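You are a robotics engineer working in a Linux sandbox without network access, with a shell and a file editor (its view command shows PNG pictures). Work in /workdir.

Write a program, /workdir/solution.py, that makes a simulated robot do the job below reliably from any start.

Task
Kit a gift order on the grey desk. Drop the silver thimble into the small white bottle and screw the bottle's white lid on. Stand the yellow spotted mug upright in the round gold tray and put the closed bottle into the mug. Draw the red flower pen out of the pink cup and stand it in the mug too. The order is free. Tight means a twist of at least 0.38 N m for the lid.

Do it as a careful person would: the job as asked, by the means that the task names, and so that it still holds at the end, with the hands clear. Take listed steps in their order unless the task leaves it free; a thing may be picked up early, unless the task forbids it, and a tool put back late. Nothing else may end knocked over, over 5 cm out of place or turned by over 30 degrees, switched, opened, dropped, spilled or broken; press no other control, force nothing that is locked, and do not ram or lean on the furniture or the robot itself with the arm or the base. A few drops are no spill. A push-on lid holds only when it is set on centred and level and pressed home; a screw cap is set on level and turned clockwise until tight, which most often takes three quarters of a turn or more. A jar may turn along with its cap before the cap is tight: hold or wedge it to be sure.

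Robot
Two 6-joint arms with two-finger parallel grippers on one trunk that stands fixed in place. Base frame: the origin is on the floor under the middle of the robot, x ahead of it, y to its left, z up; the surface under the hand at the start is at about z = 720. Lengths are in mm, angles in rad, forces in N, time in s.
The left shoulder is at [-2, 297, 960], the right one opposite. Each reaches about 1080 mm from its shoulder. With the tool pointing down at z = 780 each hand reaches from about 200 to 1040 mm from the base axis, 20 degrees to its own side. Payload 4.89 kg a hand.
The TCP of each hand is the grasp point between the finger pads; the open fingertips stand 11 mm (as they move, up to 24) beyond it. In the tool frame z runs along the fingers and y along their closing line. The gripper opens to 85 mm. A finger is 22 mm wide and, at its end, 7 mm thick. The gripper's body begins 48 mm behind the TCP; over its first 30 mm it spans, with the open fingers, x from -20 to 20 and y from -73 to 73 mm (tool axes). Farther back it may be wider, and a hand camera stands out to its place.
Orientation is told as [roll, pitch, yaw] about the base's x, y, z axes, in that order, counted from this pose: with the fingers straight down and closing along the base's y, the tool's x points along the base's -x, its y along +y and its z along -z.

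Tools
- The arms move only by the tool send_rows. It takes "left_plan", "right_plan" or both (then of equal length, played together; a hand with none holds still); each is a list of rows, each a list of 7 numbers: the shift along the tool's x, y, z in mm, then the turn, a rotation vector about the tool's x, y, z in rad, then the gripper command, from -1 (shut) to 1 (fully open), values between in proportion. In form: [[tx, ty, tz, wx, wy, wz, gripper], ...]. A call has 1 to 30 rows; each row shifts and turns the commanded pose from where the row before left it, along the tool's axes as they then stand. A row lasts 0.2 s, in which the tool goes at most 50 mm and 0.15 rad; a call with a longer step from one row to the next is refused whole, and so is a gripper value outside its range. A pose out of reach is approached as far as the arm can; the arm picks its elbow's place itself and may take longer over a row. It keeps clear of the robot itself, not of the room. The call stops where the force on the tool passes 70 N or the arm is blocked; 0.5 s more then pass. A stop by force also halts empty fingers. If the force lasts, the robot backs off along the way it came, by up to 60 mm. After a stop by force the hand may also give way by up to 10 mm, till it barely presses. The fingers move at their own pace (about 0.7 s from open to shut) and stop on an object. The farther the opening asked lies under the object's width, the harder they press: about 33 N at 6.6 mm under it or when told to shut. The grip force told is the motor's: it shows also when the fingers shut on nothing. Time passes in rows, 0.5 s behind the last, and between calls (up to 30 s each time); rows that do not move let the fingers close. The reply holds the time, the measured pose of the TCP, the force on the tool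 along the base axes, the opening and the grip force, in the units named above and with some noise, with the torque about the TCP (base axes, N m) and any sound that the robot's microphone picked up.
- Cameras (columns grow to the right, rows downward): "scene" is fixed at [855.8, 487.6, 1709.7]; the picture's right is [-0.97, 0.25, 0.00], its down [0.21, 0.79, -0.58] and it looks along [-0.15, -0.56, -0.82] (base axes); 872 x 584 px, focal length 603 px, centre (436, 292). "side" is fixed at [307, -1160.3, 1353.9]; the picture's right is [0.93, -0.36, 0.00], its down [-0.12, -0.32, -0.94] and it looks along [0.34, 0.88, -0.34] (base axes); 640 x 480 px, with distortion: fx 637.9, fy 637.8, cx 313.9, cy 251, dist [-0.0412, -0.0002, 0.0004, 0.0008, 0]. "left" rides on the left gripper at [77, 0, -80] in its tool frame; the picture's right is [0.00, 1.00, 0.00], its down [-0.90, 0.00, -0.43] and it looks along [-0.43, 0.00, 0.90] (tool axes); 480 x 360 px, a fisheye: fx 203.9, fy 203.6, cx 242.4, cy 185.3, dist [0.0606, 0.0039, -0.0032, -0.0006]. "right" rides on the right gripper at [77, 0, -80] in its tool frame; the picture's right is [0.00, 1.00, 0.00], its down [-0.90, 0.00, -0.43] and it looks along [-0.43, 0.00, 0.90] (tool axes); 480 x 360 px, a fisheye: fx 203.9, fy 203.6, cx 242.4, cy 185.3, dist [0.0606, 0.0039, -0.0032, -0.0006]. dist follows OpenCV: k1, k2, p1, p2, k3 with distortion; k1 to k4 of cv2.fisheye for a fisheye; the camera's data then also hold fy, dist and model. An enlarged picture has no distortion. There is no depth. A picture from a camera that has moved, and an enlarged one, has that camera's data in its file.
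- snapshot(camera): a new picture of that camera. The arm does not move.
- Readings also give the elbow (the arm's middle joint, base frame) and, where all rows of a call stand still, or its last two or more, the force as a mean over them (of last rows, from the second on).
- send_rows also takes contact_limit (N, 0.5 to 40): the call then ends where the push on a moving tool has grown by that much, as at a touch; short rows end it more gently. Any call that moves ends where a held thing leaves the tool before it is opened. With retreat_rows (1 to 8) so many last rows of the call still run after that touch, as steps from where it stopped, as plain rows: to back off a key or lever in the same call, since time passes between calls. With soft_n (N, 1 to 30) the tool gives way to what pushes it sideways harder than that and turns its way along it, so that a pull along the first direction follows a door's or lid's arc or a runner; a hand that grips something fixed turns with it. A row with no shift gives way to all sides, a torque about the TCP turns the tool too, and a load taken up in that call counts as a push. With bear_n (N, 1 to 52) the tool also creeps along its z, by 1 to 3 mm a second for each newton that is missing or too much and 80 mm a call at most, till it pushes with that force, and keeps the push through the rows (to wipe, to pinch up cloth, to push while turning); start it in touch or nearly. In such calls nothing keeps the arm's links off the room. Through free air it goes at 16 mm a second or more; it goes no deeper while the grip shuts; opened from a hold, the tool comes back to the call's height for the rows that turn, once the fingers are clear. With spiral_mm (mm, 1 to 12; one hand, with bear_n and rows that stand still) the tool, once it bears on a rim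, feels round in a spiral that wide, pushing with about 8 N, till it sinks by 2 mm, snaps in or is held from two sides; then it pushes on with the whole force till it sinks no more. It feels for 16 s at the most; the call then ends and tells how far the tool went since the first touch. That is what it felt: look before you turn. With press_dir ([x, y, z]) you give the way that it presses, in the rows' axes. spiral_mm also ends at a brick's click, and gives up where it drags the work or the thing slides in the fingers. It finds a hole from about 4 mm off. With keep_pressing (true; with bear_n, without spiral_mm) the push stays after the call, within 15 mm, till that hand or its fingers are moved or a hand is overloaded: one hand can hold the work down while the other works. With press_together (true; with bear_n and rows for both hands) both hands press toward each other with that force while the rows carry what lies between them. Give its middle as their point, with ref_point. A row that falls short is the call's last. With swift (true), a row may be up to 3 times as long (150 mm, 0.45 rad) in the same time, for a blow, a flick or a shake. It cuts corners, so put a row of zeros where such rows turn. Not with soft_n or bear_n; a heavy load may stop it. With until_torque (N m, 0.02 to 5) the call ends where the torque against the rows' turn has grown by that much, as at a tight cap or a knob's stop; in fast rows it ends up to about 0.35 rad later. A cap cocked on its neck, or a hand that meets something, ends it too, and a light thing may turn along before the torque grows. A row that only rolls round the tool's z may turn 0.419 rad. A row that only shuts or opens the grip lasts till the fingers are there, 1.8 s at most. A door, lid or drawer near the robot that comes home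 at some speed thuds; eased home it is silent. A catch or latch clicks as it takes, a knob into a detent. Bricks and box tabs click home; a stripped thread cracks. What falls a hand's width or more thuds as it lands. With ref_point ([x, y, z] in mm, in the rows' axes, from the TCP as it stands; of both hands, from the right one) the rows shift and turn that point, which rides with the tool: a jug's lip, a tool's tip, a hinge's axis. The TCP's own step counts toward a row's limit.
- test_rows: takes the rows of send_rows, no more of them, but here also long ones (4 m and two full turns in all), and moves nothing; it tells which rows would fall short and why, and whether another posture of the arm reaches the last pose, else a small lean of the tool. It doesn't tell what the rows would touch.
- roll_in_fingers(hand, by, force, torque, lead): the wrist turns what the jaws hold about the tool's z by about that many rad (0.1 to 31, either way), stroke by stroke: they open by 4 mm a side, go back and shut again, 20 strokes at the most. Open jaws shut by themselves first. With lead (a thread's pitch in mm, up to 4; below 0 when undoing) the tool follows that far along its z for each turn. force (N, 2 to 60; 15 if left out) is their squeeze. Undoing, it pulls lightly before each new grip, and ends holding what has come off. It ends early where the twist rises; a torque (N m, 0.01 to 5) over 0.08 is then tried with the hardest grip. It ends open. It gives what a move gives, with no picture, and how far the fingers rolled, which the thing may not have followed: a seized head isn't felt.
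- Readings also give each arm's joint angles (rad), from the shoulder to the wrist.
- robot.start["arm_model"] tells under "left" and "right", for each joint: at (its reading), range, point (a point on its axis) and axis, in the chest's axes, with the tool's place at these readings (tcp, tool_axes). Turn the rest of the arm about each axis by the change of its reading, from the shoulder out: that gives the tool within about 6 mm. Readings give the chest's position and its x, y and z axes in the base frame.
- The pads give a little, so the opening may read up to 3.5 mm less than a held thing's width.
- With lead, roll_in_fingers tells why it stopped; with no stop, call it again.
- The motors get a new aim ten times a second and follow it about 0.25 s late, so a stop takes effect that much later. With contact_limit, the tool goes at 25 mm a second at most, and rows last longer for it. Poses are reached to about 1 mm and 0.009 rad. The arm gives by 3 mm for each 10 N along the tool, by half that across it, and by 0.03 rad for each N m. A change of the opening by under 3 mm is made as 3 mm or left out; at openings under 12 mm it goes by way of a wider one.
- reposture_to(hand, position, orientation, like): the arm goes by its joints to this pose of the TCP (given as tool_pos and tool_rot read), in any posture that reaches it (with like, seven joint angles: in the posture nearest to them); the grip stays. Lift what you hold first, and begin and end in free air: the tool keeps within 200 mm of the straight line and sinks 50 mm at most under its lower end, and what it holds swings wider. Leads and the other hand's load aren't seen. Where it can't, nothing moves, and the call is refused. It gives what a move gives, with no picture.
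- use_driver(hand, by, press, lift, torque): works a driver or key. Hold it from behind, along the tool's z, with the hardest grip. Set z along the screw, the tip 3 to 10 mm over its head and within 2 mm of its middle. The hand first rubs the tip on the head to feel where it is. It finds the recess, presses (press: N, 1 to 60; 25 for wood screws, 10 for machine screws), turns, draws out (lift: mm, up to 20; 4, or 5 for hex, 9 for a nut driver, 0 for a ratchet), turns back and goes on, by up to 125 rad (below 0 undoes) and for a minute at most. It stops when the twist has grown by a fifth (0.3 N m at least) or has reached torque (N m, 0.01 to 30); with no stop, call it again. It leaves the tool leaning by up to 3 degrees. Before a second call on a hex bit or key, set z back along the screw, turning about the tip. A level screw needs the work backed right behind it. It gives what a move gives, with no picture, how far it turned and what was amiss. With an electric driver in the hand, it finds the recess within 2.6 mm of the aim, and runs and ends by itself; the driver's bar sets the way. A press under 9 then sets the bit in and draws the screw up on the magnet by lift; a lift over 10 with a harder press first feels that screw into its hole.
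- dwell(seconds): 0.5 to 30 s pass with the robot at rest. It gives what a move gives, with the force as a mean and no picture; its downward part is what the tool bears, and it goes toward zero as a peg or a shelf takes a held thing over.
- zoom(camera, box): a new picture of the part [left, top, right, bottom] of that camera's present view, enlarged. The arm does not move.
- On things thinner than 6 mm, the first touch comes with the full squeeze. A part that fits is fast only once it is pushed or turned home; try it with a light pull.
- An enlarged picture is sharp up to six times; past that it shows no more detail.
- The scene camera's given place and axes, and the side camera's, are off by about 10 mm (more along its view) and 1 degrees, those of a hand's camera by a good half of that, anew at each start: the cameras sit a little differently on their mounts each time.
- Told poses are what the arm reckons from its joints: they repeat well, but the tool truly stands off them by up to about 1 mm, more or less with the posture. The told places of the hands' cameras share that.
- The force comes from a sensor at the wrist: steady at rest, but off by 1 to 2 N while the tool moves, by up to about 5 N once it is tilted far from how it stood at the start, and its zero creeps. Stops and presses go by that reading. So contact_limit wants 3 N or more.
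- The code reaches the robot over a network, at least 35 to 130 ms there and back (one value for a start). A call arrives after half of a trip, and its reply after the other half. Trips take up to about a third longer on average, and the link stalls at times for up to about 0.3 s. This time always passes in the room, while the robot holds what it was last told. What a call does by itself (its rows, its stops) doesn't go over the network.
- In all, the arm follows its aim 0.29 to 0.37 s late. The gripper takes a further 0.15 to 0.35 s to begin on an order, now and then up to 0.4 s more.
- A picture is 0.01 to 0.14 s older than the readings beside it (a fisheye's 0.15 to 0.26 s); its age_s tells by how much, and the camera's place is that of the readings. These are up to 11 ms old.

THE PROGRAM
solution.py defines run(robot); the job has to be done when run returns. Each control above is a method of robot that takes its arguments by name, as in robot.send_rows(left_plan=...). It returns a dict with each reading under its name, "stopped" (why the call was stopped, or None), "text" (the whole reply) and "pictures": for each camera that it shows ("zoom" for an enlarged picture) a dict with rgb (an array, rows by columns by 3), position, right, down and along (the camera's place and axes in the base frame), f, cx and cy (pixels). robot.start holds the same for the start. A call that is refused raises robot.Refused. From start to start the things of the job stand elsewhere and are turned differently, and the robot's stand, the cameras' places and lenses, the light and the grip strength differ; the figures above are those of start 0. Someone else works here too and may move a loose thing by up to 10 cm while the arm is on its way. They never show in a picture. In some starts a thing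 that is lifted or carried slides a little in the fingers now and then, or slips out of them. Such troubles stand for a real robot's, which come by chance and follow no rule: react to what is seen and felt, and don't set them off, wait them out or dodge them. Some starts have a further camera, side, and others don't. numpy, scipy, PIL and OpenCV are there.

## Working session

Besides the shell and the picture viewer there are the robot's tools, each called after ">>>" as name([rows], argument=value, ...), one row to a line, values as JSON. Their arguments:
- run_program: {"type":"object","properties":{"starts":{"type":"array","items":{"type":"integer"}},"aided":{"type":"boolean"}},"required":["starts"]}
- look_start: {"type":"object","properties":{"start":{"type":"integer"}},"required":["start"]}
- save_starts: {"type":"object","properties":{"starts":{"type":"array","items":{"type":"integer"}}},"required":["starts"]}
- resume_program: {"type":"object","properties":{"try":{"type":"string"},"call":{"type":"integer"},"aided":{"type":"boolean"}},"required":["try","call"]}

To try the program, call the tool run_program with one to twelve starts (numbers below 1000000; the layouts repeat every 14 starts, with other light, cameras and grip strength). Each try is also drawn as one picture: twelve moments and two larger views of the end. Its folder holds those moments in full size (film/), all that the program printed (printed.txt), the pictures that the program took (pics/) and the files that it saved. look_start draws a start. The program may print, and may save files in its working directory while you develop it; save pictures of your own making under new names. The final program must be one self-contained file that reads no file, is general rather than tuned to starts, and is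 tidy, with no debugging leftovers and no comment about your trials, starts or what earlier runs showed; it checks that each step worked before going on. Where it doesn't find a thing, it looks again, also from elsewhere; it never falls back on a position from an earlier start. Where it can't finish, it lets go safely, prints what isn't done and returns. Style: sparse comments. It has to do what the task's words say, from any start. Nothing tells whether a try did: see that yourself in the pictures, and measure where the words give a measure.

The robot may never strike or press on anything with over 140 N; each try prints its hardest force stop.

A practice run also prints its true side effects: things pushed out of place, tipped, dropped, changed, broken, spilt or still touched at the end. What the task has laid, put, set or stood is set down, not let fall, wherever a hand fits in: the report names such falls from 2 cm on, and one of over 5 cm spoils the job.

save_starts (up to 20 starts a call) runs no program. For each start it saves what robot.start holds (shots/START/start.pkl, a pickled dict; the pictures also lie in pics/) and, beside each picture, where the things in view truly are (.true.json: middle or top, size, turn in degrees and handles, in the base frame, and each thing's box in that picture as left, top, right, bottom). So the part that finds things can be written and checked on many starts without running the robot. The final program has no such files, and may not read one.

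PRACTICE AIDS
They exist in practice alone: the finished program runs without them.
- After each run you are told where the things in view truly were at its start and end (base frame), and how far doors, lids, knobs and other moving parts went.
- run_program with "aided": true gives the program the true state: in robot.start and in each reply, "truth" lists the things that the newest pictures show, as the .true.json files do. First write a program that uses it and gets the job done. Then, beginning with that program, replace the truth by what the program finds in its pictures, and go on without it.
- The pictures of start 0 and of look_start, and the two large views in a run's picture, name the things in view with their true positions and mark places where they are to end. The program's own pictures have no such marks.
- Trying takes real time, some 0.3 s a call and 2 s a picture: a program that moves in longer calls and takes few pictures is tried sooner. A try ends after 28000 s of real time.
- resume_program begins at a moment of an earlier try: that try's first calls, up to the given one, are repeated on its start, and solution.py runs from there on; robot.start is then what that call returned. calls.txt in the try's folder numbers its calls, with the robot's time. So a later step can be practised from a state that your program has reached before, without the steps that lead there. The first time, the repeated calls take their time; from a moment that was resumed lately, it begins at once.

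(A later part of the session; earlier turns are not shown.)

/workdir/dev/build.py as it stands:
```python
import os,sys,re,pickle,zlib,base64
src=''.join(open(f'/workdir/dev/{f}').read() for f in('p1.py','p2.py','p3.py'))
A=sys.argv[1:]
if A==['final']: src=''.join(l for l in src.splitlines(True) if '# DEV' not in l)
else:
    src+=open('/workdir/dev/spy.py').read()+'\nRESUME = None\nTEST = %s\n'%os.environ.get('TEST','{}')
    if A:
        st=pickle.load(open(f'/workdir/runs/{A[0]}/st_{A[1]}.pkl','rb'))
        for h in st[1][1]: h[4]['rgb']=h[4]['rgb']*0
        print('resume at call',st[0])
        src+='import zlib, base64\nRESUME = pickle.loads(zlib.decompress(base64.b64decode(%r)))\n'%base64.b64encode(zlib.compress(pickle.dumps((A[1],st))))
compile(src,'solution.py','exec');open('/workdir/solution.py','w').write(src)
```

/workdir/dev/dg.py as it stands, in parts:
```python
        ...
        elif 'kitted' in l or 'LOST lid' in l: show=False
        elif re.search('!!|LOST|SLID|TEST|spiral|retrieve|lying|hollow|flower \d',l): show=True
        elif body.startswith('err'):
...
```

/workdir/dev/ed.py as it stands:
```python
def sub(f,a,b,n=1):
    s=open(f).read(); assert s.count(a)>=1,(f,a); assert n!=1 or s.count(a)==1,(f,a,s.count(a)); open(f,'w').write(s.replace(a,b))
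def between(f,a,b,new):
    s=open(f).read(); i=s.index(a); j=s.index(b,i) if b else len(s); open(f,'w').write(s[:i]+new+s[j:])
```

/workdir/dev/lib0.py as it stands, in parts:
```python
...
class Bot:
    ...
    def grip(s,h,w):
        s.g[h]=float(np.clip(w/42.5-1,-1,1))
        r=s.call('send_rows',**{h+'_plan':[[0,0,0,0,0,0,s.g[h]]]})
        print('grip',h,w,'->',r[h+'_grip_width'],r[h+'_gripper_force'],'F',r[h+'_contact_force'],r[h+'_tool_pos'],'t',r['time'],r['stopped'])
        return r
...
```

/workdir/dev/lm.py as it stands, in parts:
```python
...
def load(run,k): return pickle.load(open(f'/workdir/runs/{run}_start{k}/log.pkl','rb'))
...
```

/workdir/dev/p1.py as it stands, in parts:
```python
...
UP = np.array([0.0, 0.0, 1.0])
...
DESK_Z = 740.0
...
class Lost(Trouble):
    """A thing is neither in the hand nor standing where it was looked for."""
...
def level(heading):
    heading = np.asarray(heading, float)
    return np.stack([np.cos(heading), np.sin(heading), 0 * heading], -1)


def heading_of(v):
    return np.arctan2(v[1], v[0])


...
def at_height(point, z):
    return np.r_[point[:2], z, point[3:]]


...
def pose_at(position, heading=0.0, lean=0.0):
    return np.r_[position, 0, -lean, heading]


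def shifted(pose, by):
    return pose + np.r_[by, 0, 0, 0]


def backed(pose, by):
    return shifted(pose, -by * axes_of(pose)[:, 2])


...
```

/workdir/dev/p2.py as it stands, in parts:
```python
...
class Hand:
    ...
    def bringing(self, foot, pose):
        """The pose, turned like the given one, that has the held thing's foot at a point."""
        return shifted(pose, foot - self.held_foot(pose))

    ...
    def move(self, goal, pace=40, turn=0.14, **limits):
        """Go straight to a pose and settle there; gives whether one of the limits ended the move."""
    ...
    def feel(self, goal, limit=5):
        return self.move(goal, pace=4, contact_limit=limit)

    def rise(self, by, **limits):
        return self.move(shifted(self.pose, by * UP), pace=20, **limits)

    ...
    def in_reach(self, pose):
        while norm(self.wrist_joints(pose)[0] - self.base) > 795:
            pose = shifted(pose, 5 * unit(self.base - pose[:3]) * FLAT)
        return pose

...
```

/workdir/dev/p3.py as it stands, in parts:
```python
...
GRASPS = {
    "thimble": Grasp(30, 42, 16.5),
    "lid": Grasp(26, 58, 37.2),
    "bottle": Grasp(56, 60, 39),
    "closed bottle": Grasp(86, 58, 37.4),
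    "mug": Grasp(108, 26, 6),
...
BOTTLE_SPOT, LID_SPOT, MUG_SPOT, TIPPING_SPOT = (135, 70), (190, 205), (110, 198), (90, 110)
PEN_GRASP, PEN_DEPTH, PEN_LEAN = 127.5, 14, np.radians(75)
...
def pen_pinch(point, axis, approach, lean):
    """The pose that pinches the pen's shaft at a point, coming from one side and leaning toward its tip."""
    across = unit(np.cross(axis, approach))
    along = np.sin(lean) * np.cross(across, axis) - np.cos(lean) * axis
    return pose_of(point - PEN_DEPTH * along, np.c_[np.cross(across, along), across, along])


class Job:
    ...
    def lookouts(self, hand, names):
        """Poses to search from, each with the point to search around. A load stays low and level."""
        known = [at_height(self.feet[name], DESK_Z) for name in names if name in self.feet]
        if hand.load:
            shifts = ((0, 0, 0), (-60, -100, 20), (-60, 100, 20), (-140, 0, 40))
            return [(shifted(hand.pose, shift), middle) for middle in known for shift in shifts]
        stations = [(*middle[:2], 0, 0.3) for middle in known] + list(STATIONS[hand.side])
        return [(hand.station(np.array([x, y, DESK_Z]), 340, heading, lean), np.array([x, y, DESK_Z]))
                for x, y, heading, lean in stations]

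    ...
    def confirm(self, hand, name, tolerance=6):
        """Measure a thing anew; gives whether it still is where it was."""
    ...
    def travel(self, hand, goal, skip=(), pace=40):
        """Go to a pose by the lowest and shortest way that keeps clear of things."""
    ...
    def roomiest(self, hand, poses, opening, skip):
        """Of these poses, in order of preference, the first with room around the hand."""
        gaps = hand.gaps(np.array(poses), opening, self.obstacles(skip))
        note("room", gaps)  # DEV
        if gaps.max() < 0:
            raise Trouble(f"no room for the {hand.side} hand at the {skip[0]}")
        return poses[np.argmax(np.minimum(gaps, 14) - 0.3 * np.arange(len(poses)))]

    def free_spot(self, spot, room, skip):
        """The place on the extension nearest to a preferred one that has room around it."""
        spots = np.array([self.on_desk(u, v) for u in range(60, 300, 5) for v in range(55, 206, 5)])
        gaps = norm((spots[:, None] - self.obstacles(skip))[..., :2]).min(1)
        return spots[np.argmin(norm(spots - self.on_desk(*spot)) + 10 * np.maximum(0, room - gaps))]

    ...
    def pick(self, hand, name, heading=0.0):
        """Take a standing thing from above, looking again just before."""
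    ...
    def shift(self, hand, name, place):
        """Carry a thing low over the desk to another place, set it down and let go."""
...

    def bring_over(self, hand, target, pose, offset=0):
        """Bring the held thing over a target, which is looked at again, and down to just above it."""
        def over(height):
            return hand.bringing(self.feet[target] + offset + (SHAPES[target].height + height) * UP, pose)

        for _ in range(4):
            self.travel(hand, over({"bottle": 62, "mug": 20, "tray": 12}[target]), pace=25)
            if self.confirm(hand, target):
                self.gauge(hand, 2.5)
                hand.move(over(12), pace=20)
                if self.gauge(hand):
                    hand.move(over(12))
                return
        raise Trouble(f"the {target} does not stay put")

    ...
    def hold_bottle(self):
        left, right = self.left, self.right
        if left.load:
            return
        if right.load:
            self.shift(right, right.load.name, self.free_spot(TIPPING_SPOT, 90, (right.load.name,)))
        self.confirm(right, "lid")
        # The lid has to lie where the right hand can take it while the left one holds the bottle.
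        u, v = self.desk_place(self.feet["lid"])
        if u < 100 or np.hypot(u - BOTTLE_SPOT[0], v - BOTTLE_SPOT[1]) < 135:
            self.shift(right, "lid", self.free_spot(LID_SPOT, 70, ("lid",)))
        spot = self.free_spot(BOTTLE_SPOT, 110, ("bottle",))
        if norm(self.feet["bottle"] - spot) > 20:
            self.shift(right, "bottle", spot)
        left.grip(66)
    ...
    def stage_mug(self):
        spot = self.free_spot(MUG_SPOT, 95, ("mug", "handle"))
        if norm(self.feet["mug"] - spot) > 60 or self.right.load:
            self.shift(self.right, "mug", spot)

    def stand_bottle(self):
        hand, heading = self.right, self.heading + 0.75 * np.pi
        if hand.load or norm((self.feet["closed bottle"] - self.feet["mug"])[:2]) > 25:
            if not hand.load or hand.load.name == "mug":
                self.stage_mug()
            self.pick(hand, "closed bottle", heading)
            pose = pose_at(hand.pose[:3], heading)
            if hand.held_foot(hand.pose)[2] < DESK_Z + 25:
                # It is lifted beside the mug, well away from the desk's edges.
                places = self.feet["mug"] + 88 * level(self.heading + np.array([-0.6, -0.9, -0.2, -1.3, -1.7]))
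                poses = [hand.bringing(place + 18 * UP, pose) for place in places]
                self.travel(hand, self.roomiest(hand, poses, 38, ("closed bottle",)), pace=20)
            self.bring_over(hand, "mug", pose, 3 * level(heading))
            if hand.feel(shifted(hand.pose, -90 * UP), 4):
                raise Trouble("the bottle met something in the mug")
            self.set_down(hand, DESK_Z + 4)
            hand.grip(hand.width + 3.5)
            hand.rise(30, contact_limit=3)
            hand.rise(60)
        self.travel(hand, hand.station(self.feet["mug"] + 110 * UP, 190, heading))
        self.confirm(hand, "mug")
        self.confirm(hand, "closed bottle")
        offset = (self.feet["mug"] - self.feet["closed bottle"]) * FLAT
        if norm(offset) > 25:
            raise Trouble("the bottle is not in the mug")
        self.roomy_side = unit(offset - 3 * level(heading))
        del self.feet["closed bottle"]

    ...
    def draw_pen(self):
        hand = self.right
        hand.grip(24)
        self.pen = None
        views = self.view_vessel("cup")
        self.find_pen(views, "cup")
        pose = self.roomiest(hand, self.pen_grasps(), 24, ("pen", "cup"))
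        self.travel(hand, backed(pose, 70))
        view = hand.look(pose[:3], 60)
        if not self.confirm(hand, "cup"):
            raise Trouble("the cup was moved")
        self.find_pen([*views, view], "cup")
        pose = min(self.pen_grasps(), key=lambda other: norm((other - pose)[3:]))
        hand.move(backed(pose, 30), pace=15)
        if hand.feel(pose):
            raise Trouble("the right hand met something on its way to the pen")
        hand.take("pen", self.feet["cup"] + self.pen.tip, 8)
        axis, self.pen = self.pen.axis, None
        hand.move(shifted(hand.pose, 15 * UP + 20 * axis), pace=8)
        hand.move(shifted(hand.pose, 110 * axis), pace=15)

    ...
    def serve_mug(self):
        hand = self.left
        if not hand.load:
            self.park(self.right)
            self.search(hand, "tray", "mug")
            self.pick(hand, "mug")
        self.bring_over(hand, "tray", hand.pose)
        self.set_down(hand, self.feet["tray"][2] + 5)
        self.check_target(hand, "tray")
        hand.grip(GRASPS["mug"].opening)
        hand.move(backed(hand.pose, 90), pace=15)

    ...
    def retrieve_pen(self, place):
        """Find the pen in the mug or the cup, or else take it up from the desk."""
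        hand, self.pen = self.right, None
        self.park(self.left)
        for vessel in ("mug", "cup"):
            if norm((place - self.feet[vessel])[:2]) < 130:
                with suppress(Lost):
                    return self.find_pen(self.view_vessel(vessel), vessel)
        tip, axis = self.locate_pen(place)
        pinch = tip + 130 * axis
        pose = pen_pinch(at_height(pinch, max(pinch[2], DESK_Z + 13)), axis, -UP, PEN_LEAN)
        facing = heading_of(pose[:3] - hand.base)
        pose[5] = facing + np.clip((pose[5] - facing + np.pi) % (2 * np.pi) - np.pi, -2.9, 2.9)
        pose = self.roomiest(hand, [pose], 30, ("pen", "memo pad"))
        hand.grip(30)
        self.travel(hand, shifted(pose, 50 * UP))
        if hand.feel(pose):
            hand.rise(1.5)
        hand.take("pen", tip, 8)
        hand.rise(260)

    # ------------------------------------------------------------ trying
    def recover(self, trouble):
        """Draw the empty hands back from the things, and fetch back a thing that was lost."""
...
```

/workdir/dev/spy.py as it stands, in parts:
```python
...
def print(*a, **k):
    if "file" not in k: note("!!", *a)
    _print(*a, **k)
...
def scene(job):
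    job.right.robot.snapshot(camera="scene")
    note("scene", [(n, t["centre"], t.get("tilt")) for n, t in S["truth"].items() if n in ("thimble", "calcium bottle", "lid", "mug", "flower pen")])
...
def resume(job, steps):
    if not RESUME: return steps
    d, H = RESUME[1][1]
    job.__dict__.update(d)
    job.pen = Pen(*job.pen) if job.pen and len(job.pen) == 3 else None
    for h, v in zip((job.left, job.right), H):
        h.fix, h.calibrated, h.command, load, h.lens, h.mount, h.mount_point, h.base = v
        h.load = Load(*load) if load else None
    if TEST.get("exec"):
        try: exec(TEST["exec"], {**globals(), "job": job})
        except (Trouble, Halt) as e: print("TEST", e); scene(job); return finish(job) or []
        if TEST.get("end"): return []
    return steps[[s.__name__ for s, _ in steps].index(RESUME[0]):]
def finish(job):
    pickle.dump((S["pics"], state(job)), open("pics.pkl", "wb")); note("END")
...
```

```bash
cd /workdir/dev && cat > e2.py <<'EOF'
from ed import sub, between
f='p3.py'
sub(f,'''        if hand.load:
            return
        grasp = GRASPS[name]
''','''        if hand.load and hand.load.name == name:
            return
        self.put_aside(hand)
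        grasp = GRASPS[name]
''')
sub(f,'''        if right.load:
            self.shift(right, right.load.name, self.free_spot(TIPPING_SPOT, 90, (right.load.name,)))
        self.confirm(right, "lid")''','''        self.put_aside(right)
        self.confirm(right, "lid")''')
sub(f,'''    def bring_over(self, hand''','''    def put_aside(self, hand):
        if hand.load:
            self.shift(hand, hand.load.name, self.free_spot(TIPPING_SPOT, 90, (hand.load.name,)))

    def bring_over(self, hand''')
sub(f,'''            if not hand.load or hand.load.name == "mug":
                self.stage_mug()''','''            if not hand.load:
                self.stage_mug()''')
EOF
python3 e2.py && python3 build.py 024_start29 stand_bottle
```

```text
resume at call 251
```

>>> resume_program(try="024_start29", call=251, aided=true)

```text
start 29: the program ran to its end; ended at 649 s after 169 calls; force stops 0; side effects: none; picture: runs/025_start29/film.png
truly, at the start (base frame, mm): thimble middle [686.0, -120.0, 751.0], turned 125.0 degrees; calcium bottle middle [755.0, -285.0, 775.0], turned 50.0 degrees; mug middle [931.0, -294.0, 795.0], turned -45.0 degrees; coin dish middle [897.0, 50.0, 752.0], turned 73.0 degrees; flower pen middle [909.0, -494.0, 830.0], turned -22.0 degrees; scanner lid middle [612.0, -672.0, 880.0], turned to -0.0 degrees (shut 0.0, open 65.0); printer ink door middle [491.0, -604.0, 813.0], turned to -0.0 degrees (shut 0.0, open 85.0); ink cartridge middle [524.0, -636.0, 804.0], turned -135.0 degrees; printer middle [583.0, -696.0, 854.0], turned -135.0 degrees; memo pad middle [802.0, -377.0, 758.0], turned -33.0 degrees; memo pad middle [799.0, -374.0, 746.0], turned -45.0 degrees; printer power key middle [409.0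, -765.0, 872.0], slid to -0.0 (shut 0.0, open 2.0); printer copy key middle [434.0, -790.0, 872.0], slid to -0.0 (shut 0.0, open 2.0); printer scan key middle [459.0, -814.0, 872.0], slid to -0.0 (shut 0.0, open 2.0); pen cup middle [938.0, -499.0, 795.0], turned -45.0 degrees
truly, at the end (base frame, mm): thimble middle [900.0, 56.0, 762.0], turned -3.0 degrees; calcium bottle middle [899.0, 55.0, 785.0], turned 50.0 degrees; mug middle [914.0, 40.0, 801.0], turned -42.0 degrees; coin dish middle [897.0, 50.0, 752.0], turned 73.0 degrees; flower pen middle [926.0, 38.0, 840.0], turned 75.0 degrees; printer ink door middle [491.0, -604.0, 813.0], turned to -0.0 degrees (shut 0.0, open 85.0); ink cartridge middle [524.0, -636.0, 804.0], turned -135.0 degrees; scanner lid middle [612.0, -672.0, 880.0], turned to -0.0 degrees (shut 0.0, open 65.0); printer power key middle [409.0, -765.0, 872.0], slid to -0.0 (shut 0.0, open 2.0); printer middle [583.0, -696.0, 854.0], turned -135.0 degrees; printer copy key middle [434.0, -790.0, 872.0], slid to -0.0 (shut 0.0, open 2.0); memo pad middle [802.0, -377.0, 758.0], turned -33.0 degrees
truly, parts that move: scanner lid turns from 0 (shut) to 65 (open) degrees: -0 at the start, -0 to -0 on the way, -0 at the end; printer ink door turns from 0 (shut) to 85 (open) degrees: -0 at the start, -0 to -0 on the way, -0 at the end; printer power key slides from 0 (shut) to 2 (open) mm: -0 at the start, -0 to -0 on the way, -0 at the end; printer copy key slides from 0 (shut) to 2 (open) mm: -0 at the start, -0 to -0 on the way, -0 at the end; printer scan key slides from 0 (shut) to 2 (open) mm: -0 at the start, -0 to -0 on the way, -0 at the end; monitor power key slides from 0 (shut) to 2 (open) mm: -0 at the start, -0 to -0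 on the way, -0 at the end; top desk drawer slides from 0 (shut) to 336 (open) mm: 0 at the start, 0 to 0 on the way, 0 at the end; keyboard tray slides from 0 (shut) to 250 (open) mm: 0 at the start, 0 to 0 on the way, 0 at the end
Trouble: the closed bottle slipped out of the right hand.
The gift order is kitted.
```

```bash
cd /workdir/dev && sed -i "s/elif re.search('/elif re.search(r'/" dg.py && sed -n 1,75p /workdir/runs/025_start29/log.txt | cut -c1-170
```

```text
251 t0 STEP stand_bottle
252 t398 room [51.7 33.4 70.5 29.40 69.41 28.85 49.69 32.39]
256 t403 sight right closed bottle [623.1 -212.5 740.0] (([0.17 -0.27 0.00] 1.00) ([0.16 -0.17 0.00] 1.00))
256 t403    err closed bottle [-0.74 -0.74] tilt 0 z (740.00 810.00)
256 t403 room [52.0 33.5 70.7 29.50 69.48 28.93 49.69 32.44]
256 t403 room [52.0 33.5 70.7 29.50 69.48 28.93 49.69 32.44]
260 t410 take closed bottle 37.20 40.00
260 t410 room [25.2 25.5 1.4 22.58 14.88]
262 t413 stop right stopped in row 6 (right hand): the held thing left the tool; the commanded pose is now the [713.3 -188.1 844.3 0.00 -0.00 1.57] 18.80
262 t413 !! Trouble: the closed bottle slipped out of the right hand.
263 t413    moved thimble (621.00 -211.00 752.00) (667.00 -193.00 752.00) 98
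263 t413    moved calcium bottle (624.00 -212.00 775.00) (667.00 -193.00 775.00) 0
263 t413    moved lid (624.00 -212.00 807.00) (667.00 -193.00 807.00) 0
263 t413 scene ((thimble (667.00 -193.00 752.00) 98) (calcium bottle (667.00 -193.00 775.00) 0) (mug (709.00 -112.00 795.00) 0) (flower pen (909.00 -494.00 830.00) 29) (l
263 t413 STEP stand_bottle
270 t424 hints closed bottle (([666.0 -194.1 740.0] 1.00) ([749.6 -103.5 740.0] 0.46) ([652.7 -39.1 740.0] 0.46))
275 t431 retrieve closed bottle [675.9 -183.0 740.0] 34.00 0.24 [666.4 -194.3 740.0] 1.00
275 t431    err closed bottle [8.9 10.0] tilt 0 z (740.00 810.00)
276 t433 room [32.0 13.2 36.9 -2.00 25.70 -2.00 4.70 -2.00]
281 t440 sight right closed bottle [666.4 -194.3 740.0] (([0.03 0.43 0.00] 1.00) ([0.05 0.42 0.00] 1.00))
281 t440    err closed bottle [-0.60 -0.86] tilt 0 z (740.00 810.00)
281 t440 room [31.6 12.8 36.5 -2.00 25.38 -2.00 4.52 -2.00]
281 t440 room [31.6 12.8 36.5 -2.00 25.38 -2.00 4.52 -2.00]
284 t446 take closed bottle 37.20 39.90
284 t446 room [25.2 25.5 1.4 22.48 14.76]
296 t462    moved thimble (667.00 -193.00 752.00) (697.00 -97.00 882.00) 98
296 t462    moved calcium bottle (667.00 -193.00 775.00) (697.00 -97.00 905.00) 0
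296 t462    moved lid (667.00 -193.00 807.00) (697.00 -97.00 937.00) 0
296 t462 sight right mug [696.9 -101.3 740.0] (([0.15 0.37 0.00] 0.74) ([14.8 -22.2 0.0] 0.11))
296 t462    err mug [-0.1 -1.6] tilt 0 z (740.00 850.00)
296 t462 handle 314.00
297 t462 gauge closed bottle (([0.30 0.10 0.29] 0.93) ([0.24 0.09 0.33] 0.93))
297 t462    err closed bottle [-0.11 -0.72] tilt 0 z (870.00 941.00)
299 t464    moved thimble (697.00 -97.00 882.00) (697.00 -96.00 875.00) 98
299 t464    moved calcium bottle (697.00 -97.00 905.00) (697.00 -96.00 898.00) 0
299 t464    moved lid (697.00 -97.00 937.00) (697.00 -96.00 930.00) 0
299 t464 gauge closed bottle (([-0.41 -0.34 0.81] 0.99) ([-0.18 -0.25 0.43] 0.93))
299 t464    err closed bottle [-0.8 -1.6] tilt 0 z (863.00 933.00)
301 t472 stop right stopped in row 9 (right hand): the force on the tool changed by as much as was asked; the  [696.8 -98.3 833.1 0.00 -0.00 1.57] 37.20
301 t472 down closed bottle True [696.4 -98.0 2.9]
308 t483    moved thimble (697.00 -96.00 875.00) (699.00 -98.00 756.00) 98
308 t483    moved calcium bottle (697.00 -96.00 898.00) (696.00 -98.00 779.00) 0
308 t483    moved lid (697.00 -96.00 930.00) (696.00 -98.00 811.00) 0
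308 t483 sight right mug [697.0 -100.9 740.0] (([-0.55 0.24 0.00] 0.97))
308 t483    err mug [-0.6 -1.4] tilt 0 z (740.00 850.00)
308 t483 handle 314.00
309 t483 sight right closed bottle [696.4 -98.0 744.0] (([-1.0 -0.9 0.0] 1.00))
309 t483    err closed bottle [-0.64 -0.92] tilt 0 z (744.00 814.00)
309 t483 STEP stand_pen
323 t505 sight right cup [925.1 -488.2 740.0] (([0.33 -0.43 0.00] 0.93) ([0.34 -0.56 0.00] 0.93))
323 t505    err cup [-1.2 -1.0] tilt 0 z (740.00 850.00)
323 t505 pen cup [20.8 18.8 5.0] [-0.39 -0.26 0.88] 0.44
323 t505    err pen [0.9 0.2 -3.9] tilt 29 z (737.00 922.00)
323 t505 room [90.9 100.3 110.0 114.25 99.18]
329 t513 sight right cup [925.5 -488.7 740.0] (([0.42 -0.10 0.00] 0.65) ([0.36 -0.06 0.00] 0.65))
329 t513    err cup [-0.8 -1.1] tilt 0 z (740.00 850.00)
329 t513 pen cup [20.5 19.0 5.0] [-0.40 -0.26 0.88] 0.37
329 t513    err pen [1.1 0.3 -4.0] tilt 29 z (737.00 922.00)
333 t521 take pen 8.50 40.70
346 t546    moved flower pen (909.00 -494.00 830.00) (716.00 -122.00 966.00) 1
346 t546 gauge pen [-2.0 0.0 -1.0] [0.02 -0.01 1.00] 0.72
346 t546    err pen [-0.3 -0.9 -1.6] tilt 1 z (871.00 1062.00)
347 t546 sight left mug [696.5 -100.7 740.0] (([0.71 -0.02 0.00] 1.00))
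347 t546    err mug [0.1 -1.4] tilt 0 z (740.00 850.00)
354 t554    moved flower pen (716.00 -122.00 966.00) (734.00 -118.00 965.00) 11
354 t554 gauge pen [-0.20 -0.00 0.00] [0.18 0.05 0.98] 0.65
354 t554    err pen [0.1 -0.6 -1.9] tilt 11 z (868.00 1062.00)
355 t554 sight left mug [697.2 -100.7 740.0] (([0.00 0.07 0.00] 1.00))
355 t554    err mug [0.1 -1.3] tilt 0 z (740.00 850.00)
359 t565 stop right stopped in row 2 (right hand): the force on the tool changed by as much as was asked; the  [704.3 -122.6 886.0 -0.05 -1.14 0.03] 7.50
359 t565 pen down [-1.1 0.2 -1.2]
360 t565    moved flower pen (734.00 -118.00 965.00) (710.00 -124.00 839.00) 11
360 t565 sight left mug [697.2 -100.6 740.0] (([-0.30 -0.66 0.00] 0.64))
360 t565    err mug [-0.2 -2.0] tilt 0 z (740.00 850.00)
364 t570    moved flower pen (710.00 -124.00 839.00) (719.00 -117.00 835.00) 20
```

View /workdir/runs/025_start29/film.png

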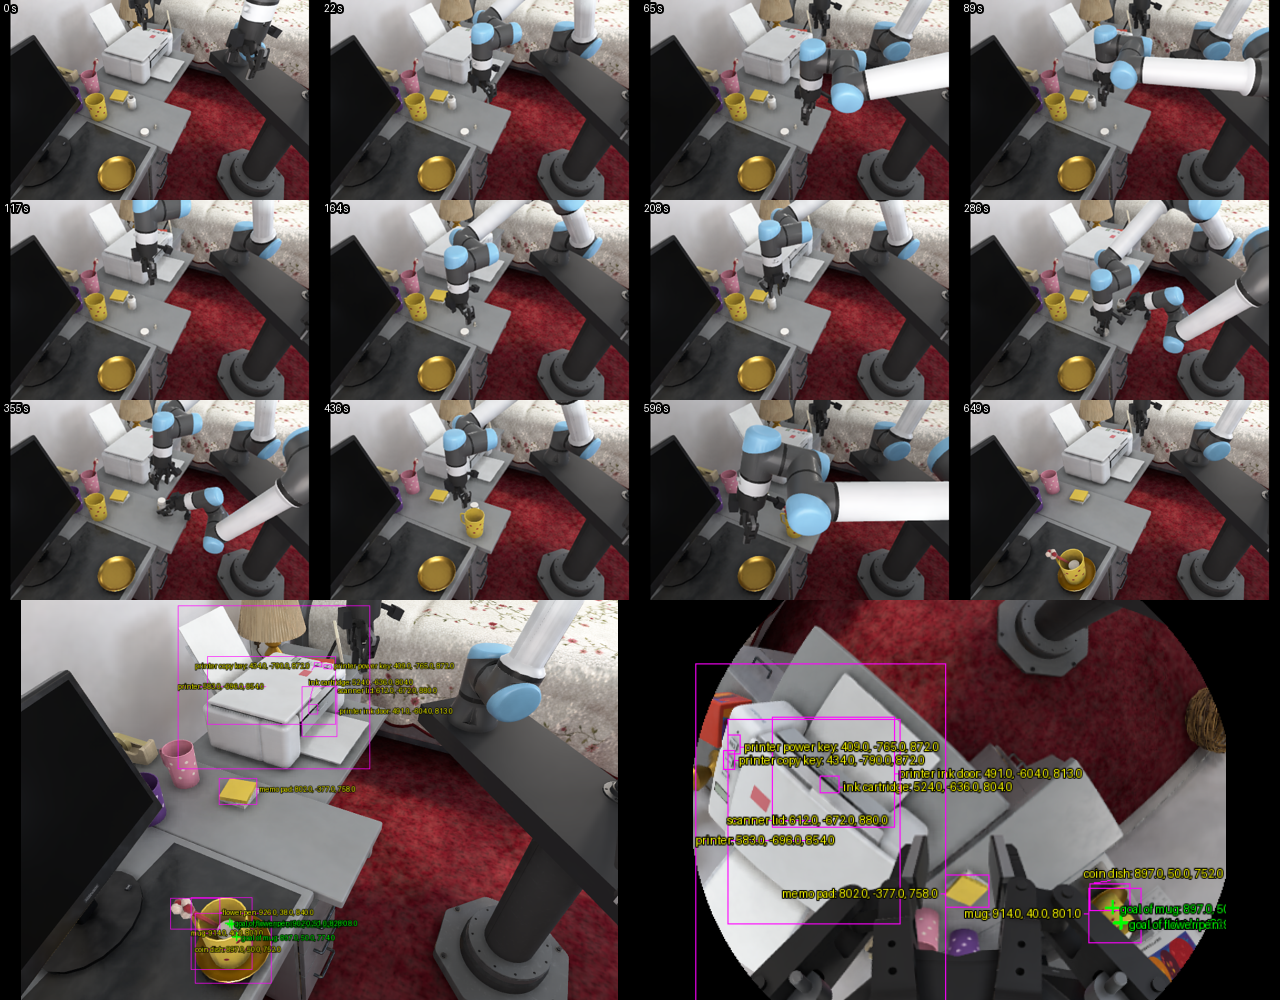

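```bash
cd /workdir/dev && TEST='{"exec":"job.right.command=-1; job.recover(Lost(\"x\",\"closed bottle\",np.array([713.9,-188.7,740])))"}' python3 build.py 024_start29 stand_bottle
```

```text
resume at call 251
```

>>> resume_program(try="024_start29", call=260, aided=true)

```text
start 29: the program ran to its end; ended at 647 s after 158 calls; force stops 0; side effects: none; picture: runs/026_start29/film.png
truly, at the start (base frame, mm): thimble middle [686.0, -120.0, 751.0], turned 125.0 degrees; calcium bottle middle [755.0, -285.0, 775.0], turned 50.0 degrees; mug middle [931.0, -294.0, 795.0], turned -45.0 degrees; coin dish middle [897.0, 50.0, 752.0], turned 73.0 degrees; flower pen middle [909.0, -494.0, 830.0], turned -22.0 degrees; scanner lid middle [612.0, -672.0, 880.0], turned to -0.0 degrees (shut 0.0, open 65.0); printer ink door middle [491.0, -604.0, 813.0], turned to -0.0 degrees (shut 0.0, open 85.0); ink cartridge middle [524.0, -636.0, 804.0], turned -135.0 degrees; printer middle [583.0, -696.0, 854.0], turned -135.0 degrees; memo pad middle [802.0, -377.0, 758.0], turned -33.0 degrees; memo pad middle [799.0, -374.0, 746.0], turned -45.0 degrees; printer power key middle [409.0, -765.0, 872.0], slid to -0.0 (shut 0.0, open 2.0); printer copy key middle [434.0, -790.0, 872.0], slid to -0.0 (shut 0.0, open 2.0); printer scan key middle [459.0, -814.0, 872.0], slid to -0.0 (shut 0.0, open 2.0); pen cup middle [938.0, -499.0, 795.0], turned -45.0 degrees
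truly, at the end (base frame, mm): calcium bottle middle [899.0, 56.0, 785.0], turned 43.0 degrees; mug middle [914.0, 40.0, 801.0], turned -40.0 degrees; coin dish middle [897.0, 50.0, 752.0], turned 73.0 degrees; flower pen middle [922.0, 34.0, 838.0], turned 74.0 degrees; printer ink door middle [491.0, -604.0, 813.0], turned to -0.0 degrees (shut 0.0, open 85.0); ink cartridge middle [524.0, -636.0, 804.0], turned -135.0 degrees; scanner lid middle [612.0, -672.0, 880.0], turned to -0.0 degrees (shut 0.0, open 65.0); printer power key middle [409.0, -765.0, 872.0], slid to -0.0 (shut 0.0, open 2.0); printer middle [583.0, -696.0, 854.0], turned -135.0 degrees; printer copy key middle [434.0, -790.0, 872.0], slid to -0.0 (shut 0.0, open 2.0); memo pad middle [802.0, -377.0, 758.0], turned -33.0 degrees
truly, parts that move: scanner lid turns from 0 (shut) to 65 (open) degrees: -0 at the start, -0 to -0 on the way, -0 at the end; printer ink door turns from 0 (shut) to 85 (open) degrees: -0 at the start, -0 to -0 on the way, -0 at the end; printer power key slides from 0 (shut) to 2 (open) mm: -0 at the start, -0 to -0 on the way, -0 at the end; printer copy key slides from 0 (shut) to 2 (open) mm: -0 at the start, -0 to -0 on the way, -0 at the end; printer scan key slides from 0 (shut) to 2 (open) mm: -0 at the start, -0 to -0 on the way, -0 at the end; top desk drawer slides from 0 (shut) to 336 (open) mm: 0 at the start, 0 to 0 on the way, 0 at the end; monitor power key slides from 0 (shut) to 2 (open) mm: -0 at the start, -0 to -0 on the way, -0 at the end; keyboard tray slides from 0 (shut) to 250 (open) mm: 0 at the start, 0 to 0 on the way, 0 at the end
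The gift order is kitted.
```

```bash
cd /workdir/dev && TEST='{"exec":"job.right.command=-1; job.pen=None; job.recover(Lost(\"x\",\"pen\",np.array([749,-268,740])))"}' python3 build.py 024_start26 stand_pen
```

```text
resume at call 325
```

>>> resume_program(try="024_start26", call=354, aided=true)

```text
start 26: the program ran to its end; ended at 615 s after 18 calls; force stops 0; side effects: none; picture: runs/027_start26/film.png
truly, at the start (base frame, mm): thimble middle [503.0, -122.0, 751.0], turned 80.0 degrees; calcium bottle middle [772.0, -216.0, 775.0], turned -57.0 degrees; mug middle [895.0, -258.0, 795.0], turned -45.0 degrees; coin dish middle [900.0, 110.0, 752.0], turned -171.0 degrees; flower pen middle [874.0, -458.0, 830.0], turned -22.0 degrees; lid middle [707.0, -70.0, 747.0], turned -45.0 degrees; scanner lid middle [577.0, -637.0, 880.0], turned to -0.0 degrees (shut 0.0, open 65.0); printer ink door middle [456.0, -569.0, 813.0], turned to -0.0 degrees (shut 0.0, open 85.0); ink cartridge middle [488.0, -601.0, 804.0], turned -135.0 degrees
truly, at the end (base frame, mm): thimble middle [667.0, -68.0, 759.0], turned 145.0 degrees; calcium bottle middle [664.0, -62.0, 779.0], turned -67.0 degrees; mug middle [675.0, -75.0, 795.0], turned -45.0 degrees; coin dish middle [900.0, 110.0, 752.0], turned -171.0 degrees; flower pen middle [814.0, -370.0, 765.0], turned 121.0 degrees; memo pad middle [767.0, -342.0, 758.0], turned -33.0 degrees; small pail middle [997.0, -346.0, 817.0], turned -75.0 degrees; memo pad middle [764.0, -339.0, 746.0], turned -45.0 degrees; pen cup middle [902.0, -463.0, 795.0], turned -45.0 degrees; monitor power key middle [1044.0, -116.0, 758.0], slid to -0.0 (shut 0.0, open 2.0); lid middle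 [664.0, -62.0, 811.0], turned 85.0 degrees; monitor middle [1125.0, -80.0, 947.0], turned -123.0 degrees; tape dispenser middle [1033.0, -622.0, 776.0], turned -35.0 degrees
truly, parts that move: scanner lid turns from 0 (shut) to 65 (open) degrees: -0 at the start, -0 to -0 on the way, -0 at the end; printer ink door turns from 0 (shut) to 85 (open) degrees: -0 at the start, -0 to -0 on the way, -0 at the end; monitor power key slides from 0 (shut) to 2 (open) mm: -0 at the start, -0 to -0 on the way, -0 at the end; printer power key slides from 0 (shut) to 2 (open) mm: -0 at the start, -0 to -0 on the way, -0 at the end; printer copy key slides from 0 (shut) to 2 (open) mm: -0 at the start, -0 to -0 on the way, -0 at the end; printer scan key slides from 0 (shut) to 2 (open) mm: -0 at the start, -0 to -0 on the way, -0 at the end; top desk drawer slides from 0 (shut) to 336 (open) mm: 0 at the start, 0 to 0 on the way, 0 at the end; keyboard tray slides from 0 (shut) to 250 (open) mm: 0 at the start, 0 to 0 on the way, 0 at the end
TEST no room for the right hand at the pen
The gift order is kitted.
```

```bash
cd /workdir/runs && sed -n 1,50p 026_start29/log.txt | cut -c1-170; echo; cat 027_start26/log.txt | cut -c1-200
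```

```text
258 t422 hints closed bottle (([611.3 -210.7 740.0] 1.00) ([621.0 -208.9 740.0] 0.54) ([594.5 -214.5 740.0] 0.62))
262 t428 retrieve closed bottle [598.2 -213.2 740.0] 208.00 0.33 [611.2 -210.6 740.0] 1.00
262 t428    err closed bottle [-13.8 -4.2] tilt 0 z (740.00 810.00)
262 t428 STEP stand_bottle
263 t430 room [51.9 35.9 72.1 33.35 73.87 32.41 59.16 39.99]
267 t436 sight right closed bottle [611.2 -210.6 740.0] (([0.02 0.29 0.00] 1.00) ([0.06 0.30 0.00] 1.00))
267 t436    err closed bottle [-0.8 -1.3] tilt 0 z (740.00 810.00)
267 t436 room [51.6 35.6 71.9 33.19 73.75 32.23 59.02 39.86]
267 t436 room [51.6 35.6 71.9 33.19 73.75 32.23 59.02 39.86]
271 t442 take closed bottle 37.20 40.80
271 t442 room [25.2 25.5 1.4 22.10 14.46]
281 t457    moved calcium bottle (612.00 -209.00 775.00) (697.00 -97.00 906.00) 0
281 t457    moved lid (612.00 -209.00 807.00) (697.00 -97.00 938.00) 0
281 t457 sight right mug [696.9 -101.3 740.0] (([-0.13 -0.02 0.00] 0.74) ([14.5 -22.5 0.0] 0.12))
281 t457    err mug [-0.93 -0.61] tilt 0 z (740.00 850.00)
281 t457 handle 316.00
282 t457 gauge closed bottle (([-0.12 0.07 0.44] 0.97) ([-0.05 0.12 0.42] 0.96))
282 t457    err closed bottle [-0.5 -1.5] tilt 0 z (870.00 941.00)
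284 t458    moved calcium bottle (697.00 -97.00 906.00) (697.00 -97.00 897.00) 0
284 t458    moved lid (697.00 -97.00 938.00) (697.00 -97.00 929.00) 0
284 t458 gauge closed bottle (([-0.23 -0.27 0.55] 0.96) ([0.00 -0.18 0.32] 0.96))
284 t458    err closed bottle [-0.6 -1.4] tilt 0 z (862.00 933.00)
286 t467 stop right stopped in row 9 (right hand): the force on the tool changed by as much as was asked; the  [697.1 -97.9 833.3 0.00 0.00 1.57] 37.20
286 t467 down closed bottle True [696.7 -98.2 3.4]
296 t481    moved calcium bottle (697.00 -97.00 897.00) (697.00 -96.00 779.00) 0
296 t481    moved lid (697.00 -97.00 929.00) (697.00 -96.00 811.00) 0
296 t481 sight right mug [696.8 -101.3 740.0] (([-0.21 0.83 0.00] 0.99))
296 t481    err mug [-0.34 -0.98] tilt 0 z (740.00 850.00)
296 t481 handle 314.00
297 t481 sight right closed bottle [696.7 -98.2 744.0] (([-0.52 0.90 0.00] 1.00))
297 t481    err closed bottle [-0.8 -1.3] tilt 0 z (744.00 814.00)
297 t481 STEP stand_pen
308 t500 sight right cup [925.1 -488.2 740.0] (([0.36 -0.37 0.00] 0.93) ([0.32 -0.24 0.00] 0.93))
308 t500    err cup [-1.2 -0.9] tilt 0 z (740.00 850.00)
308 t500 pen cup [20.8 18.7 5.0] [-0.40 -0.26 0.88] 0.43
308 t500    err pen [0.9 0.3 -4.0] tilt 29 z (737.00 922.00)
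308 t500 room [90.8 100.2 109.9 114.17 99.12]
314 t507 sight right cup [925.5 -488.6 740.0] (([0.33 -0.23 0.00] 0.68) ([0.38 -0.20 0.00] 0.68))
314 t507    err cup [-0.9 -1.1] tilt 0 z (740.00 850.00)
314 t507 pen cup [20.5 19.0 5.0] [-0.39 -0.26 0.88] 0.37
314 t507    err pen [1.0 0.4 -3.9] tilt 29 z (737.00 922.00)
319 t516 take pen 8.50 40.80
332 t541    moved flower pen (909.00 -494.00 830.00) (713.00 -125.00 967.00) 1
332 t541 gauge pen [-0.5 0.0 -2.0] [0.02 -0.00 1.00] 0.71
332 t541    err pen [-0.0 -0.8 -3.6] tilt 1 z (871.00 1062.00)
333 t541 sight left mug [696.5 -100.5 740.0] (([0.60 0.02 0.00] 1.00))
333 t541    err mug [0.26 -0.96] tilt 0 z (740.00 850.00)
341 t551    moved flower pen (713.00 -125.00 967.00) (730.00 -123.00 967.00) 11
341 t551 gauge pen [0.21 -0.00 0.00] [0.19 0.01 0.98] 0.64
341 t551    err pen [-0.2 -0.8 -3.5] tilt 11 z (870.00 1064.00)

335 t606 flower 172
335 t606 lying pen [718.7 -402.2 748.0] [0.96 0.26 0.00] 0.37
335 t606    err pen [-3.7 -7.1 -17.0] tilt 98 z (735.00 795.00)
340 t613 flower 168
340 t613 lying pen [711.4 -392.9 748.0] [0.98 0.22 0.00] 0.60
340 t613    err pen [-9.9 -2.4 -17.0] tilt 98 z (735.00 795.00)
342 t615 lying pen 3d [720.4 -391.0 778.3] [0.97 0.21 -0.14] 0.53
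342 t615    err pen [-1.8 -0.7 -0.0] tilt 98 z (735.00 795.00)
342 t615 room [-15.5]
342 t615 !! TEST no room for the right hand at the pen
343 t615 scene ((thimble (667.00 -68.00 759.00) 0) (calcium bottle (664.00 -62.00 779.00) 0) (mug (675.00 -75.00 795.00) 0) (flower pen (814.00 -370.00 765.00) 98) (lid (664.00 -62.00 811.00) 0))
343 t615 END
343 t615 !! The gift order is kitted.
343 t615 END
```

```bash
cd /workdir/dev && cat > e3.py <<'EOF'
from ed import sub, between
f='p3.py'
between(f,'''        pinch = tip + 130 * axis
''','''        if hand.feel(pose):
            hand.rise(1.5)''','''        pinch = tip + 130 * axis
        pinch, facing = at_height(pinch, max(pinch[2], DESK_Z + 13)), heading_of(pinch - hand.base)
        poses = [pen_pinch(pinch, axis, roll * np.cross(UP, axis) - UP, PEN_LEAN) for roll in (0, 0.35, -0.35)]
        for pose in poses:
            pose[5] = facing + np.clip((pose[5] - facing + np.pi) % (2 * np.pi) - np.pi, -2.9, 2.9)
        pose = self.roomiest(hand, poses, 24, ("pen", "memo pad"))
        hand.grip(24)
        self.travel(hand, backed(pose, 50))
''')
sub('spy.py','''except (Trouble, Halt) as e: print("TEST", e); scene(job); return finish(job) or []''','''except (Trouble, Halt) as e: print("TEST FAILED", e); scene(job); finish(job); raise SystemExit''')
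EOF
python3 e3.py && TEST='{"exec":"job.right.command=-1; job.pen=None; job.recover(Lost(\"x\",\"pen\",np.array([749,-268,740])))"}' python3 build.py 024_start26 stand_pen
```

```text
resume at call 325
```

>>> resume_program(try="024_start26", call=354, aided=true)

```text
start 26: the program ran to its end; ended at 638 s after 31 calls; force stops 0; side effects: flower pen is still touched; picture: runs/028_start26/film.png
truly, at the start (base frame, mm): thimble middle [503.0, -122.0, 751.0], turned 80.0 degrees; calcium bottle middle [772.0, -216.0, 775.0], turned -57.0 degrees; mug middle [895.0, -258.0, 795.0], turned -45.0 degrees; coin dish middle [900.0, 110.0, 752.0], turned -171.0 degrees; flower pen middle [874.0, -458.0, 830.0], turned -22.0 degrees; lid middle [707.0, -70.0, 747.0], turned -45.0 degrees; scanner lid middle [577.0, -637.0, 880.0], turned to -0.0 degrees (shut 0.0, open 65.0); printer ink door middle [456.0, -569.0, 813.0], turned to -0.0 degrees (shut 0.0, open 85.0); ink cartridge middle [488.0, -601.0, 804.0], turned -135.0 degrees
truly, at the end (base frame, mm): mug middle [675.0, -75.0, 795.0], turned -45.0 degrees; coin dish middle [900.0, 110.0, 752.0], turned -171.0 degrees; flower pen middle [809.0, -370.0, 988.0], turned 119.0 degrees; pen cup middle [902.0, -463.0, 795.0], turned -45.0 degrees; memo pad middle [767.0, -342.0, 758.0], turned -33.0 degrees; small pail middle [997.0, -346.0, 817.0], turned -75.0 degrees; memo pad middle [764.0, -339.0, 746.0], turned -45.0 degrees; monitor power key middle [1044.0, -116.0, 758.0], slid to -0.0 (shut 0.0, open 2.0); lid middle [664.0, -62.0, 811.0], turned 85.0 degrees; monitor middle [1125.0, -80.0, 947.0], turned -123.0 degrees; tape dispenser middle [1033.0, -622.0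, 776.0], turned -35.0 degrees; scanner lid middle [577.0, -637.0, 880.0], turned to -0.0 degrees (shut 0.0, open 65.0)
truly, parts that move: scanner lid turns from 0 (shut) to 65 (open) degrees: -0 at the start, -0 to -0 on the way, -0 at the end; printer ink door turns from 0 (shut) to 85 (open) degrees: -0 at the start, -0 to -0 on the way, -0 at the end; monitor power key slides from 0 (shut) to 2 (open) mm: -0 at the start, -0 to -0 on the way, -0 at the end; top desk drawer slides from 0 (shut) to 336 (open) mm: 0 at the start, 0 to 0 on the way, 0 at the end
TEST FAILED the right hand does not reach [ 851.0 -357.0 1032.0]
```

```bash
cd /workdir/dev && cat /workdir/runs/028_start26/log.txt | cut -c1-170 | head -40; cat > t1.txt <<'EOF'
h = job.right
job.pick(h, "closed bottle", job.heading + 0.75 * np.pi)
place = job.feet["mug"] + 72 * level(job.heading - 1.0)
job.travel(h, h.bringing(place + 14 * UP, pose_at(place, job.heading + 0.6)), pace=20)
h.move(h.bringing(place + 14 * UP, pose_at(place, job.heading + 0.6, -0.75)), pace=20)
h.grip(60)
h.move(backed(h.pose, 50))
scene(job)
job.recover(Lost("x", "closed bottle", place))
EOF
TEST=$(python3 -c "print(repr({'exec':open('t1.txt').read()}))") python3 build.py 024_start29 stand_bottle
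```

```text
335 t606 flower 172
335 t606 lying pen [718.3 -402.2 748.0] [0.96 0.26 0.00] 0.37
335 t606    err pen [-4.1 -7.2 -17.0] tilt 98 z (735.00 795.00)
341 t614 flower 180
341 t614 lying pen [711.4 -392.6 748.0] [0.98 0.22 0.00] 0.60
341 t614    err pen [-9.8 -2.1 -17.0] tilt 98 z (735.00 795.00)
345 t619 lying pen 3d [720.4 -390.8 778.5] [0.97 0.21 -0.14] 0.53
345 t619    err pen [-1.8 -0.4 0.5] tilt 98 z (735.00 795.00)
345 t619 room [-15.2 -18.2 11.0]
352 t633 take pen 8.70 36.00
355 t638 !! TEST FAILED the right hand does not reach [ 851.0 -357.0 1032.0]
356 t638    moved flower pen (814.00 -370.00 765.00) (809.00 -370.00 988.00) 97
356 t638 scene ((calcium bottle (664.00 -62.00 779.00) 0) (mug (675.00 -75.00 795.00) 0) (flower pen (809.00 -370.00 988.00) 97) (lid (664.00 -62.00 811.00) 0))
356 t638 END
resume at call 251
```

>>> resume_program(try="024_start29", call=251, aided=true)

```text
start 29: the program ran to its end; ended at 411 s after 10 calls; force stops 0; side effects: none; picture: runs/029_start29/film.png
truly, at the start (base frame, mm): thimble middle [686.0, -120.0, 751.0], turned 125.0 degrees; calcium bottle middle [755.0, -285.0, 775.0], turned 50.0 degrees; mug middle [931.0, -294.0, 795.0], turned -45.0 degrees; coin dish middle [897.0, 50.0, 752.0], turned 73.0 degrees; flower pen middle [909.0, -494.0, 830.0], turned -22.0 degrees; scanner lid middle [612.0, -672.0, 880.0], turned to -0.0 degrees (shut 0.0, open 65.0); printer ink door middle [491.0, -604.0, 813.0], turned to -0.0 degrees (shut 0.0, open 85.0); ink cartridge middle [524.0, -636.0, 804.0], turned -135.0 degrees; printer middle [583.0, -696.0, 854.0], turned -135.0 degrees; memo pad middle [802.0, -377.0, 758.0], turned -33.0 degrees; memo pad middle [799.0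, -374.0, 746.0], turned -45.0 degrees; printer power key middle [409.0, -765.0, 872.0], slid to -0.0 (shut 0.0, open 2.0); printer copy key middle [434.0, -790.0, 872.0], slid to -0.0 (shut 0.0, open 2.0); printer scan key middle [459.0, -814.0, 872.0], slid to -0.0 (shut 0.0, open 2.0); pen cup middle [938.0, -499.0, 795.0], turned -45.0 degrees
truly, at the end (base frame, mm): thimble middle [712.0, -239.0, 758.0], turned -123.0 degrees; calcium bottle middle [714.0, -238.0, 761.0], turned 88.0 degrees; mug middle [709.0, -112.0, 795.0], turned -45.0 degrees; coin dish middle [897.0, 50.0, 752.0], turned 73.0 degrees; flower pen middle [909.0, -494.0, 830.0], turned -22.0 degrees; lid middle [746.0, -239.0, 761.0], turned 88.0 degrees; memo pad middle [802.0, -377.0, 758.0], turned -33.0 degrees; memo pad middle [799.0, -374.0, 746.0], turned -45.0 degrees; printer ink door middle [491.0, -604.0, 813.0], turned to -0.0 degrees (shut 0.0, open 85.0); pen cup middle [938.0, -499.0, 795.0], turned -45.0 degrees; ink cartridge middle [524.0, -636.0, 804.0], turned -135.0 degrees
truly, parts that move: scanner lid turns from 0 (shut) to 65 (open) degrees: -0 at the start, -0 to -0 on the way, -0 at the end; printer ink door turns from 0 (shut) to 85 (open) degrees: -0 at the start, -0 to -0 on the way, -0 at the end; printer power key slides from 0 (shut) to 2 (open) mm: -0 at the start, -0 to -0 on the way, -0 at the end; printer copy key slides from 0 (shut) to 2 (open) mm: -0 at the start, -0 to -0 on the way, -0 at the end; printer scan key slides from 0 (shut) to 2 (open) mm: -0 at the start, -0 to -0 on the way, -0 at the end; monitor power key slides from 0 (shut) to 2 (open) mm: -0 at the start, -0 to -0 on the way, -0 at the end; top desk drawer slides from 0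 (shut) to 336 (open) mm: 0 at the start, 0 to 0 on the way, 0 at the end; keyboard tray slides from 0 (shut) to 250 (open) mm: 0 at the start, 0 to 0 on the way, 0 at the end
TEST FAILED the closed bottle slipped out of the right hand
```

```bash
cd /workdir/dev && python3 - <<'EOF'
from ed import sub
sub('p3.py','''        hand.rise(260)
''','''        hand.rise(40)
        hand.move(hand.in_reach(shifted(hand.pose, 210 * UP)), pace=20)
''')
EOF
TEST='{"exec":"job.right.command=-1; job.pen=None; job.recover(Lost(\"x\",\"pen\",np.array([749,-268,740])))"}' python3 build.py 024_start26 stand_pen; python3 -c "
import pickle;print(pickle.load(open('/workdir/runs/024_start28/st_stand_bottle.pkl','rb'))[0])"
```

```text
resume at call 325
217
```

>>> resume_program(try="024_start26", call=354, aided=true)

```text
start 26: the program ran to its end; ended at 764 s after 115 calls; force stops 0; side effects: none; picture: runs/030_start26/film.png
truly, at the start (base frame, mm): thimble middle [503.0, -122.0, 751.0], turned 80.0 degrees; calcium bottle middle [772.0, -216.0, 775.0], turned -57.0 degrees; mug middle [895.0, -258.0, 795.0], turned -45.0 degrees; coin dish middle [900.0, 110.0, 752.0], turned -171.0 degrees; flower pen middle [874.0, -458.0, 830.0], turned -22.0 degrees; lid middle [707.0, -70.0, 747.0], turned -45.0 degrees; scanner lid middle [577.0, -637.0, 880.0], turned to -0.0 degrees (shut 0.0, open 65.0); printer ink door middle [456.0, -569.0, 813.0], turned to -0.0 degrees (shut 0.0, open 85.0); ink cartridge middle [488.0, -601.0, 804.0], turned -135.0 degrees
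truly, at the end (base frame, mm): mug middle [909.0, 101.0, 801.0], turned -47.0 degrees; coin dish middle [900.0, 110.0, 752.0], turned -171.0 degrees; flower pen middle [915.0, 93.0, 838.0], turned 58.0 degrees; printer ink door middle [456.0, -569.0, 813.0], turned to -0.0 degrees (shut 0.0, open 85.0); scanner lid middle [577.0, -637.0, 880.0], turned to -0.0 degrees (shut 0.0, open 65.0); ink cartridge middle [488.0, -601.0, 804.0], turned -135.0 degrees; printer power key middle [374.0, -730.0, 872.0], slid to -0.0 (shut 0.0, open 2.0); printer middle [548.0, -661.0, 854.0], turned -135.0 degrees; printer copy key middle [398.0, -754.0, 872.0], slid to -0.0 (shut 0.0, open 2.0); memo pad middle [767.0, -342.0, 758.0], turned -33.0 degrees; memo pad middle [764.0, -339.0, 746.0], turned -45.0 degrees; printer scan key middle [423.0, -779.0, 872.0], slid to -0.0 (shut 0.0, open 2.0)
truly, parts that move: scanner lid turns from 0 (shut) to 65 (open) degrees: -0 at the start, -0 to -0 on the way, -0 at the end; printer ink door turns from 0 (shut) to 85 (open) degrees: -0 at the start, -0 to -0 on the way, -0 at the end; monitor power key slides from 0 (shut) to 2 (open) mm: -0 at the start, -0 to -0 on the way, -0 at the end; top desk drawer slides from 0 (shut) to 336 (open) mm: 0 at the start, 0 to 0 on the way, 0 at the end; keyboard tray slides from 0 (shut) to 250 (open) mm: 0 at the start, 0 to 0 on the way, 0 at the end; printer power key slides from 0 (shut) to 2 (open) mm: -0 at the start, -0 to -0 on the way, -0 at the end; printer copy key slides from 0 (shut) to 2 (open) mm: -0 at the start, -0 to -0 on the way, -0 at the end; printer scan key slides from 0 (shut) to 2 (open) mm: -0 at the start, -0 to -0 on the way, -0 at the end
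The gift order is kitted.
```

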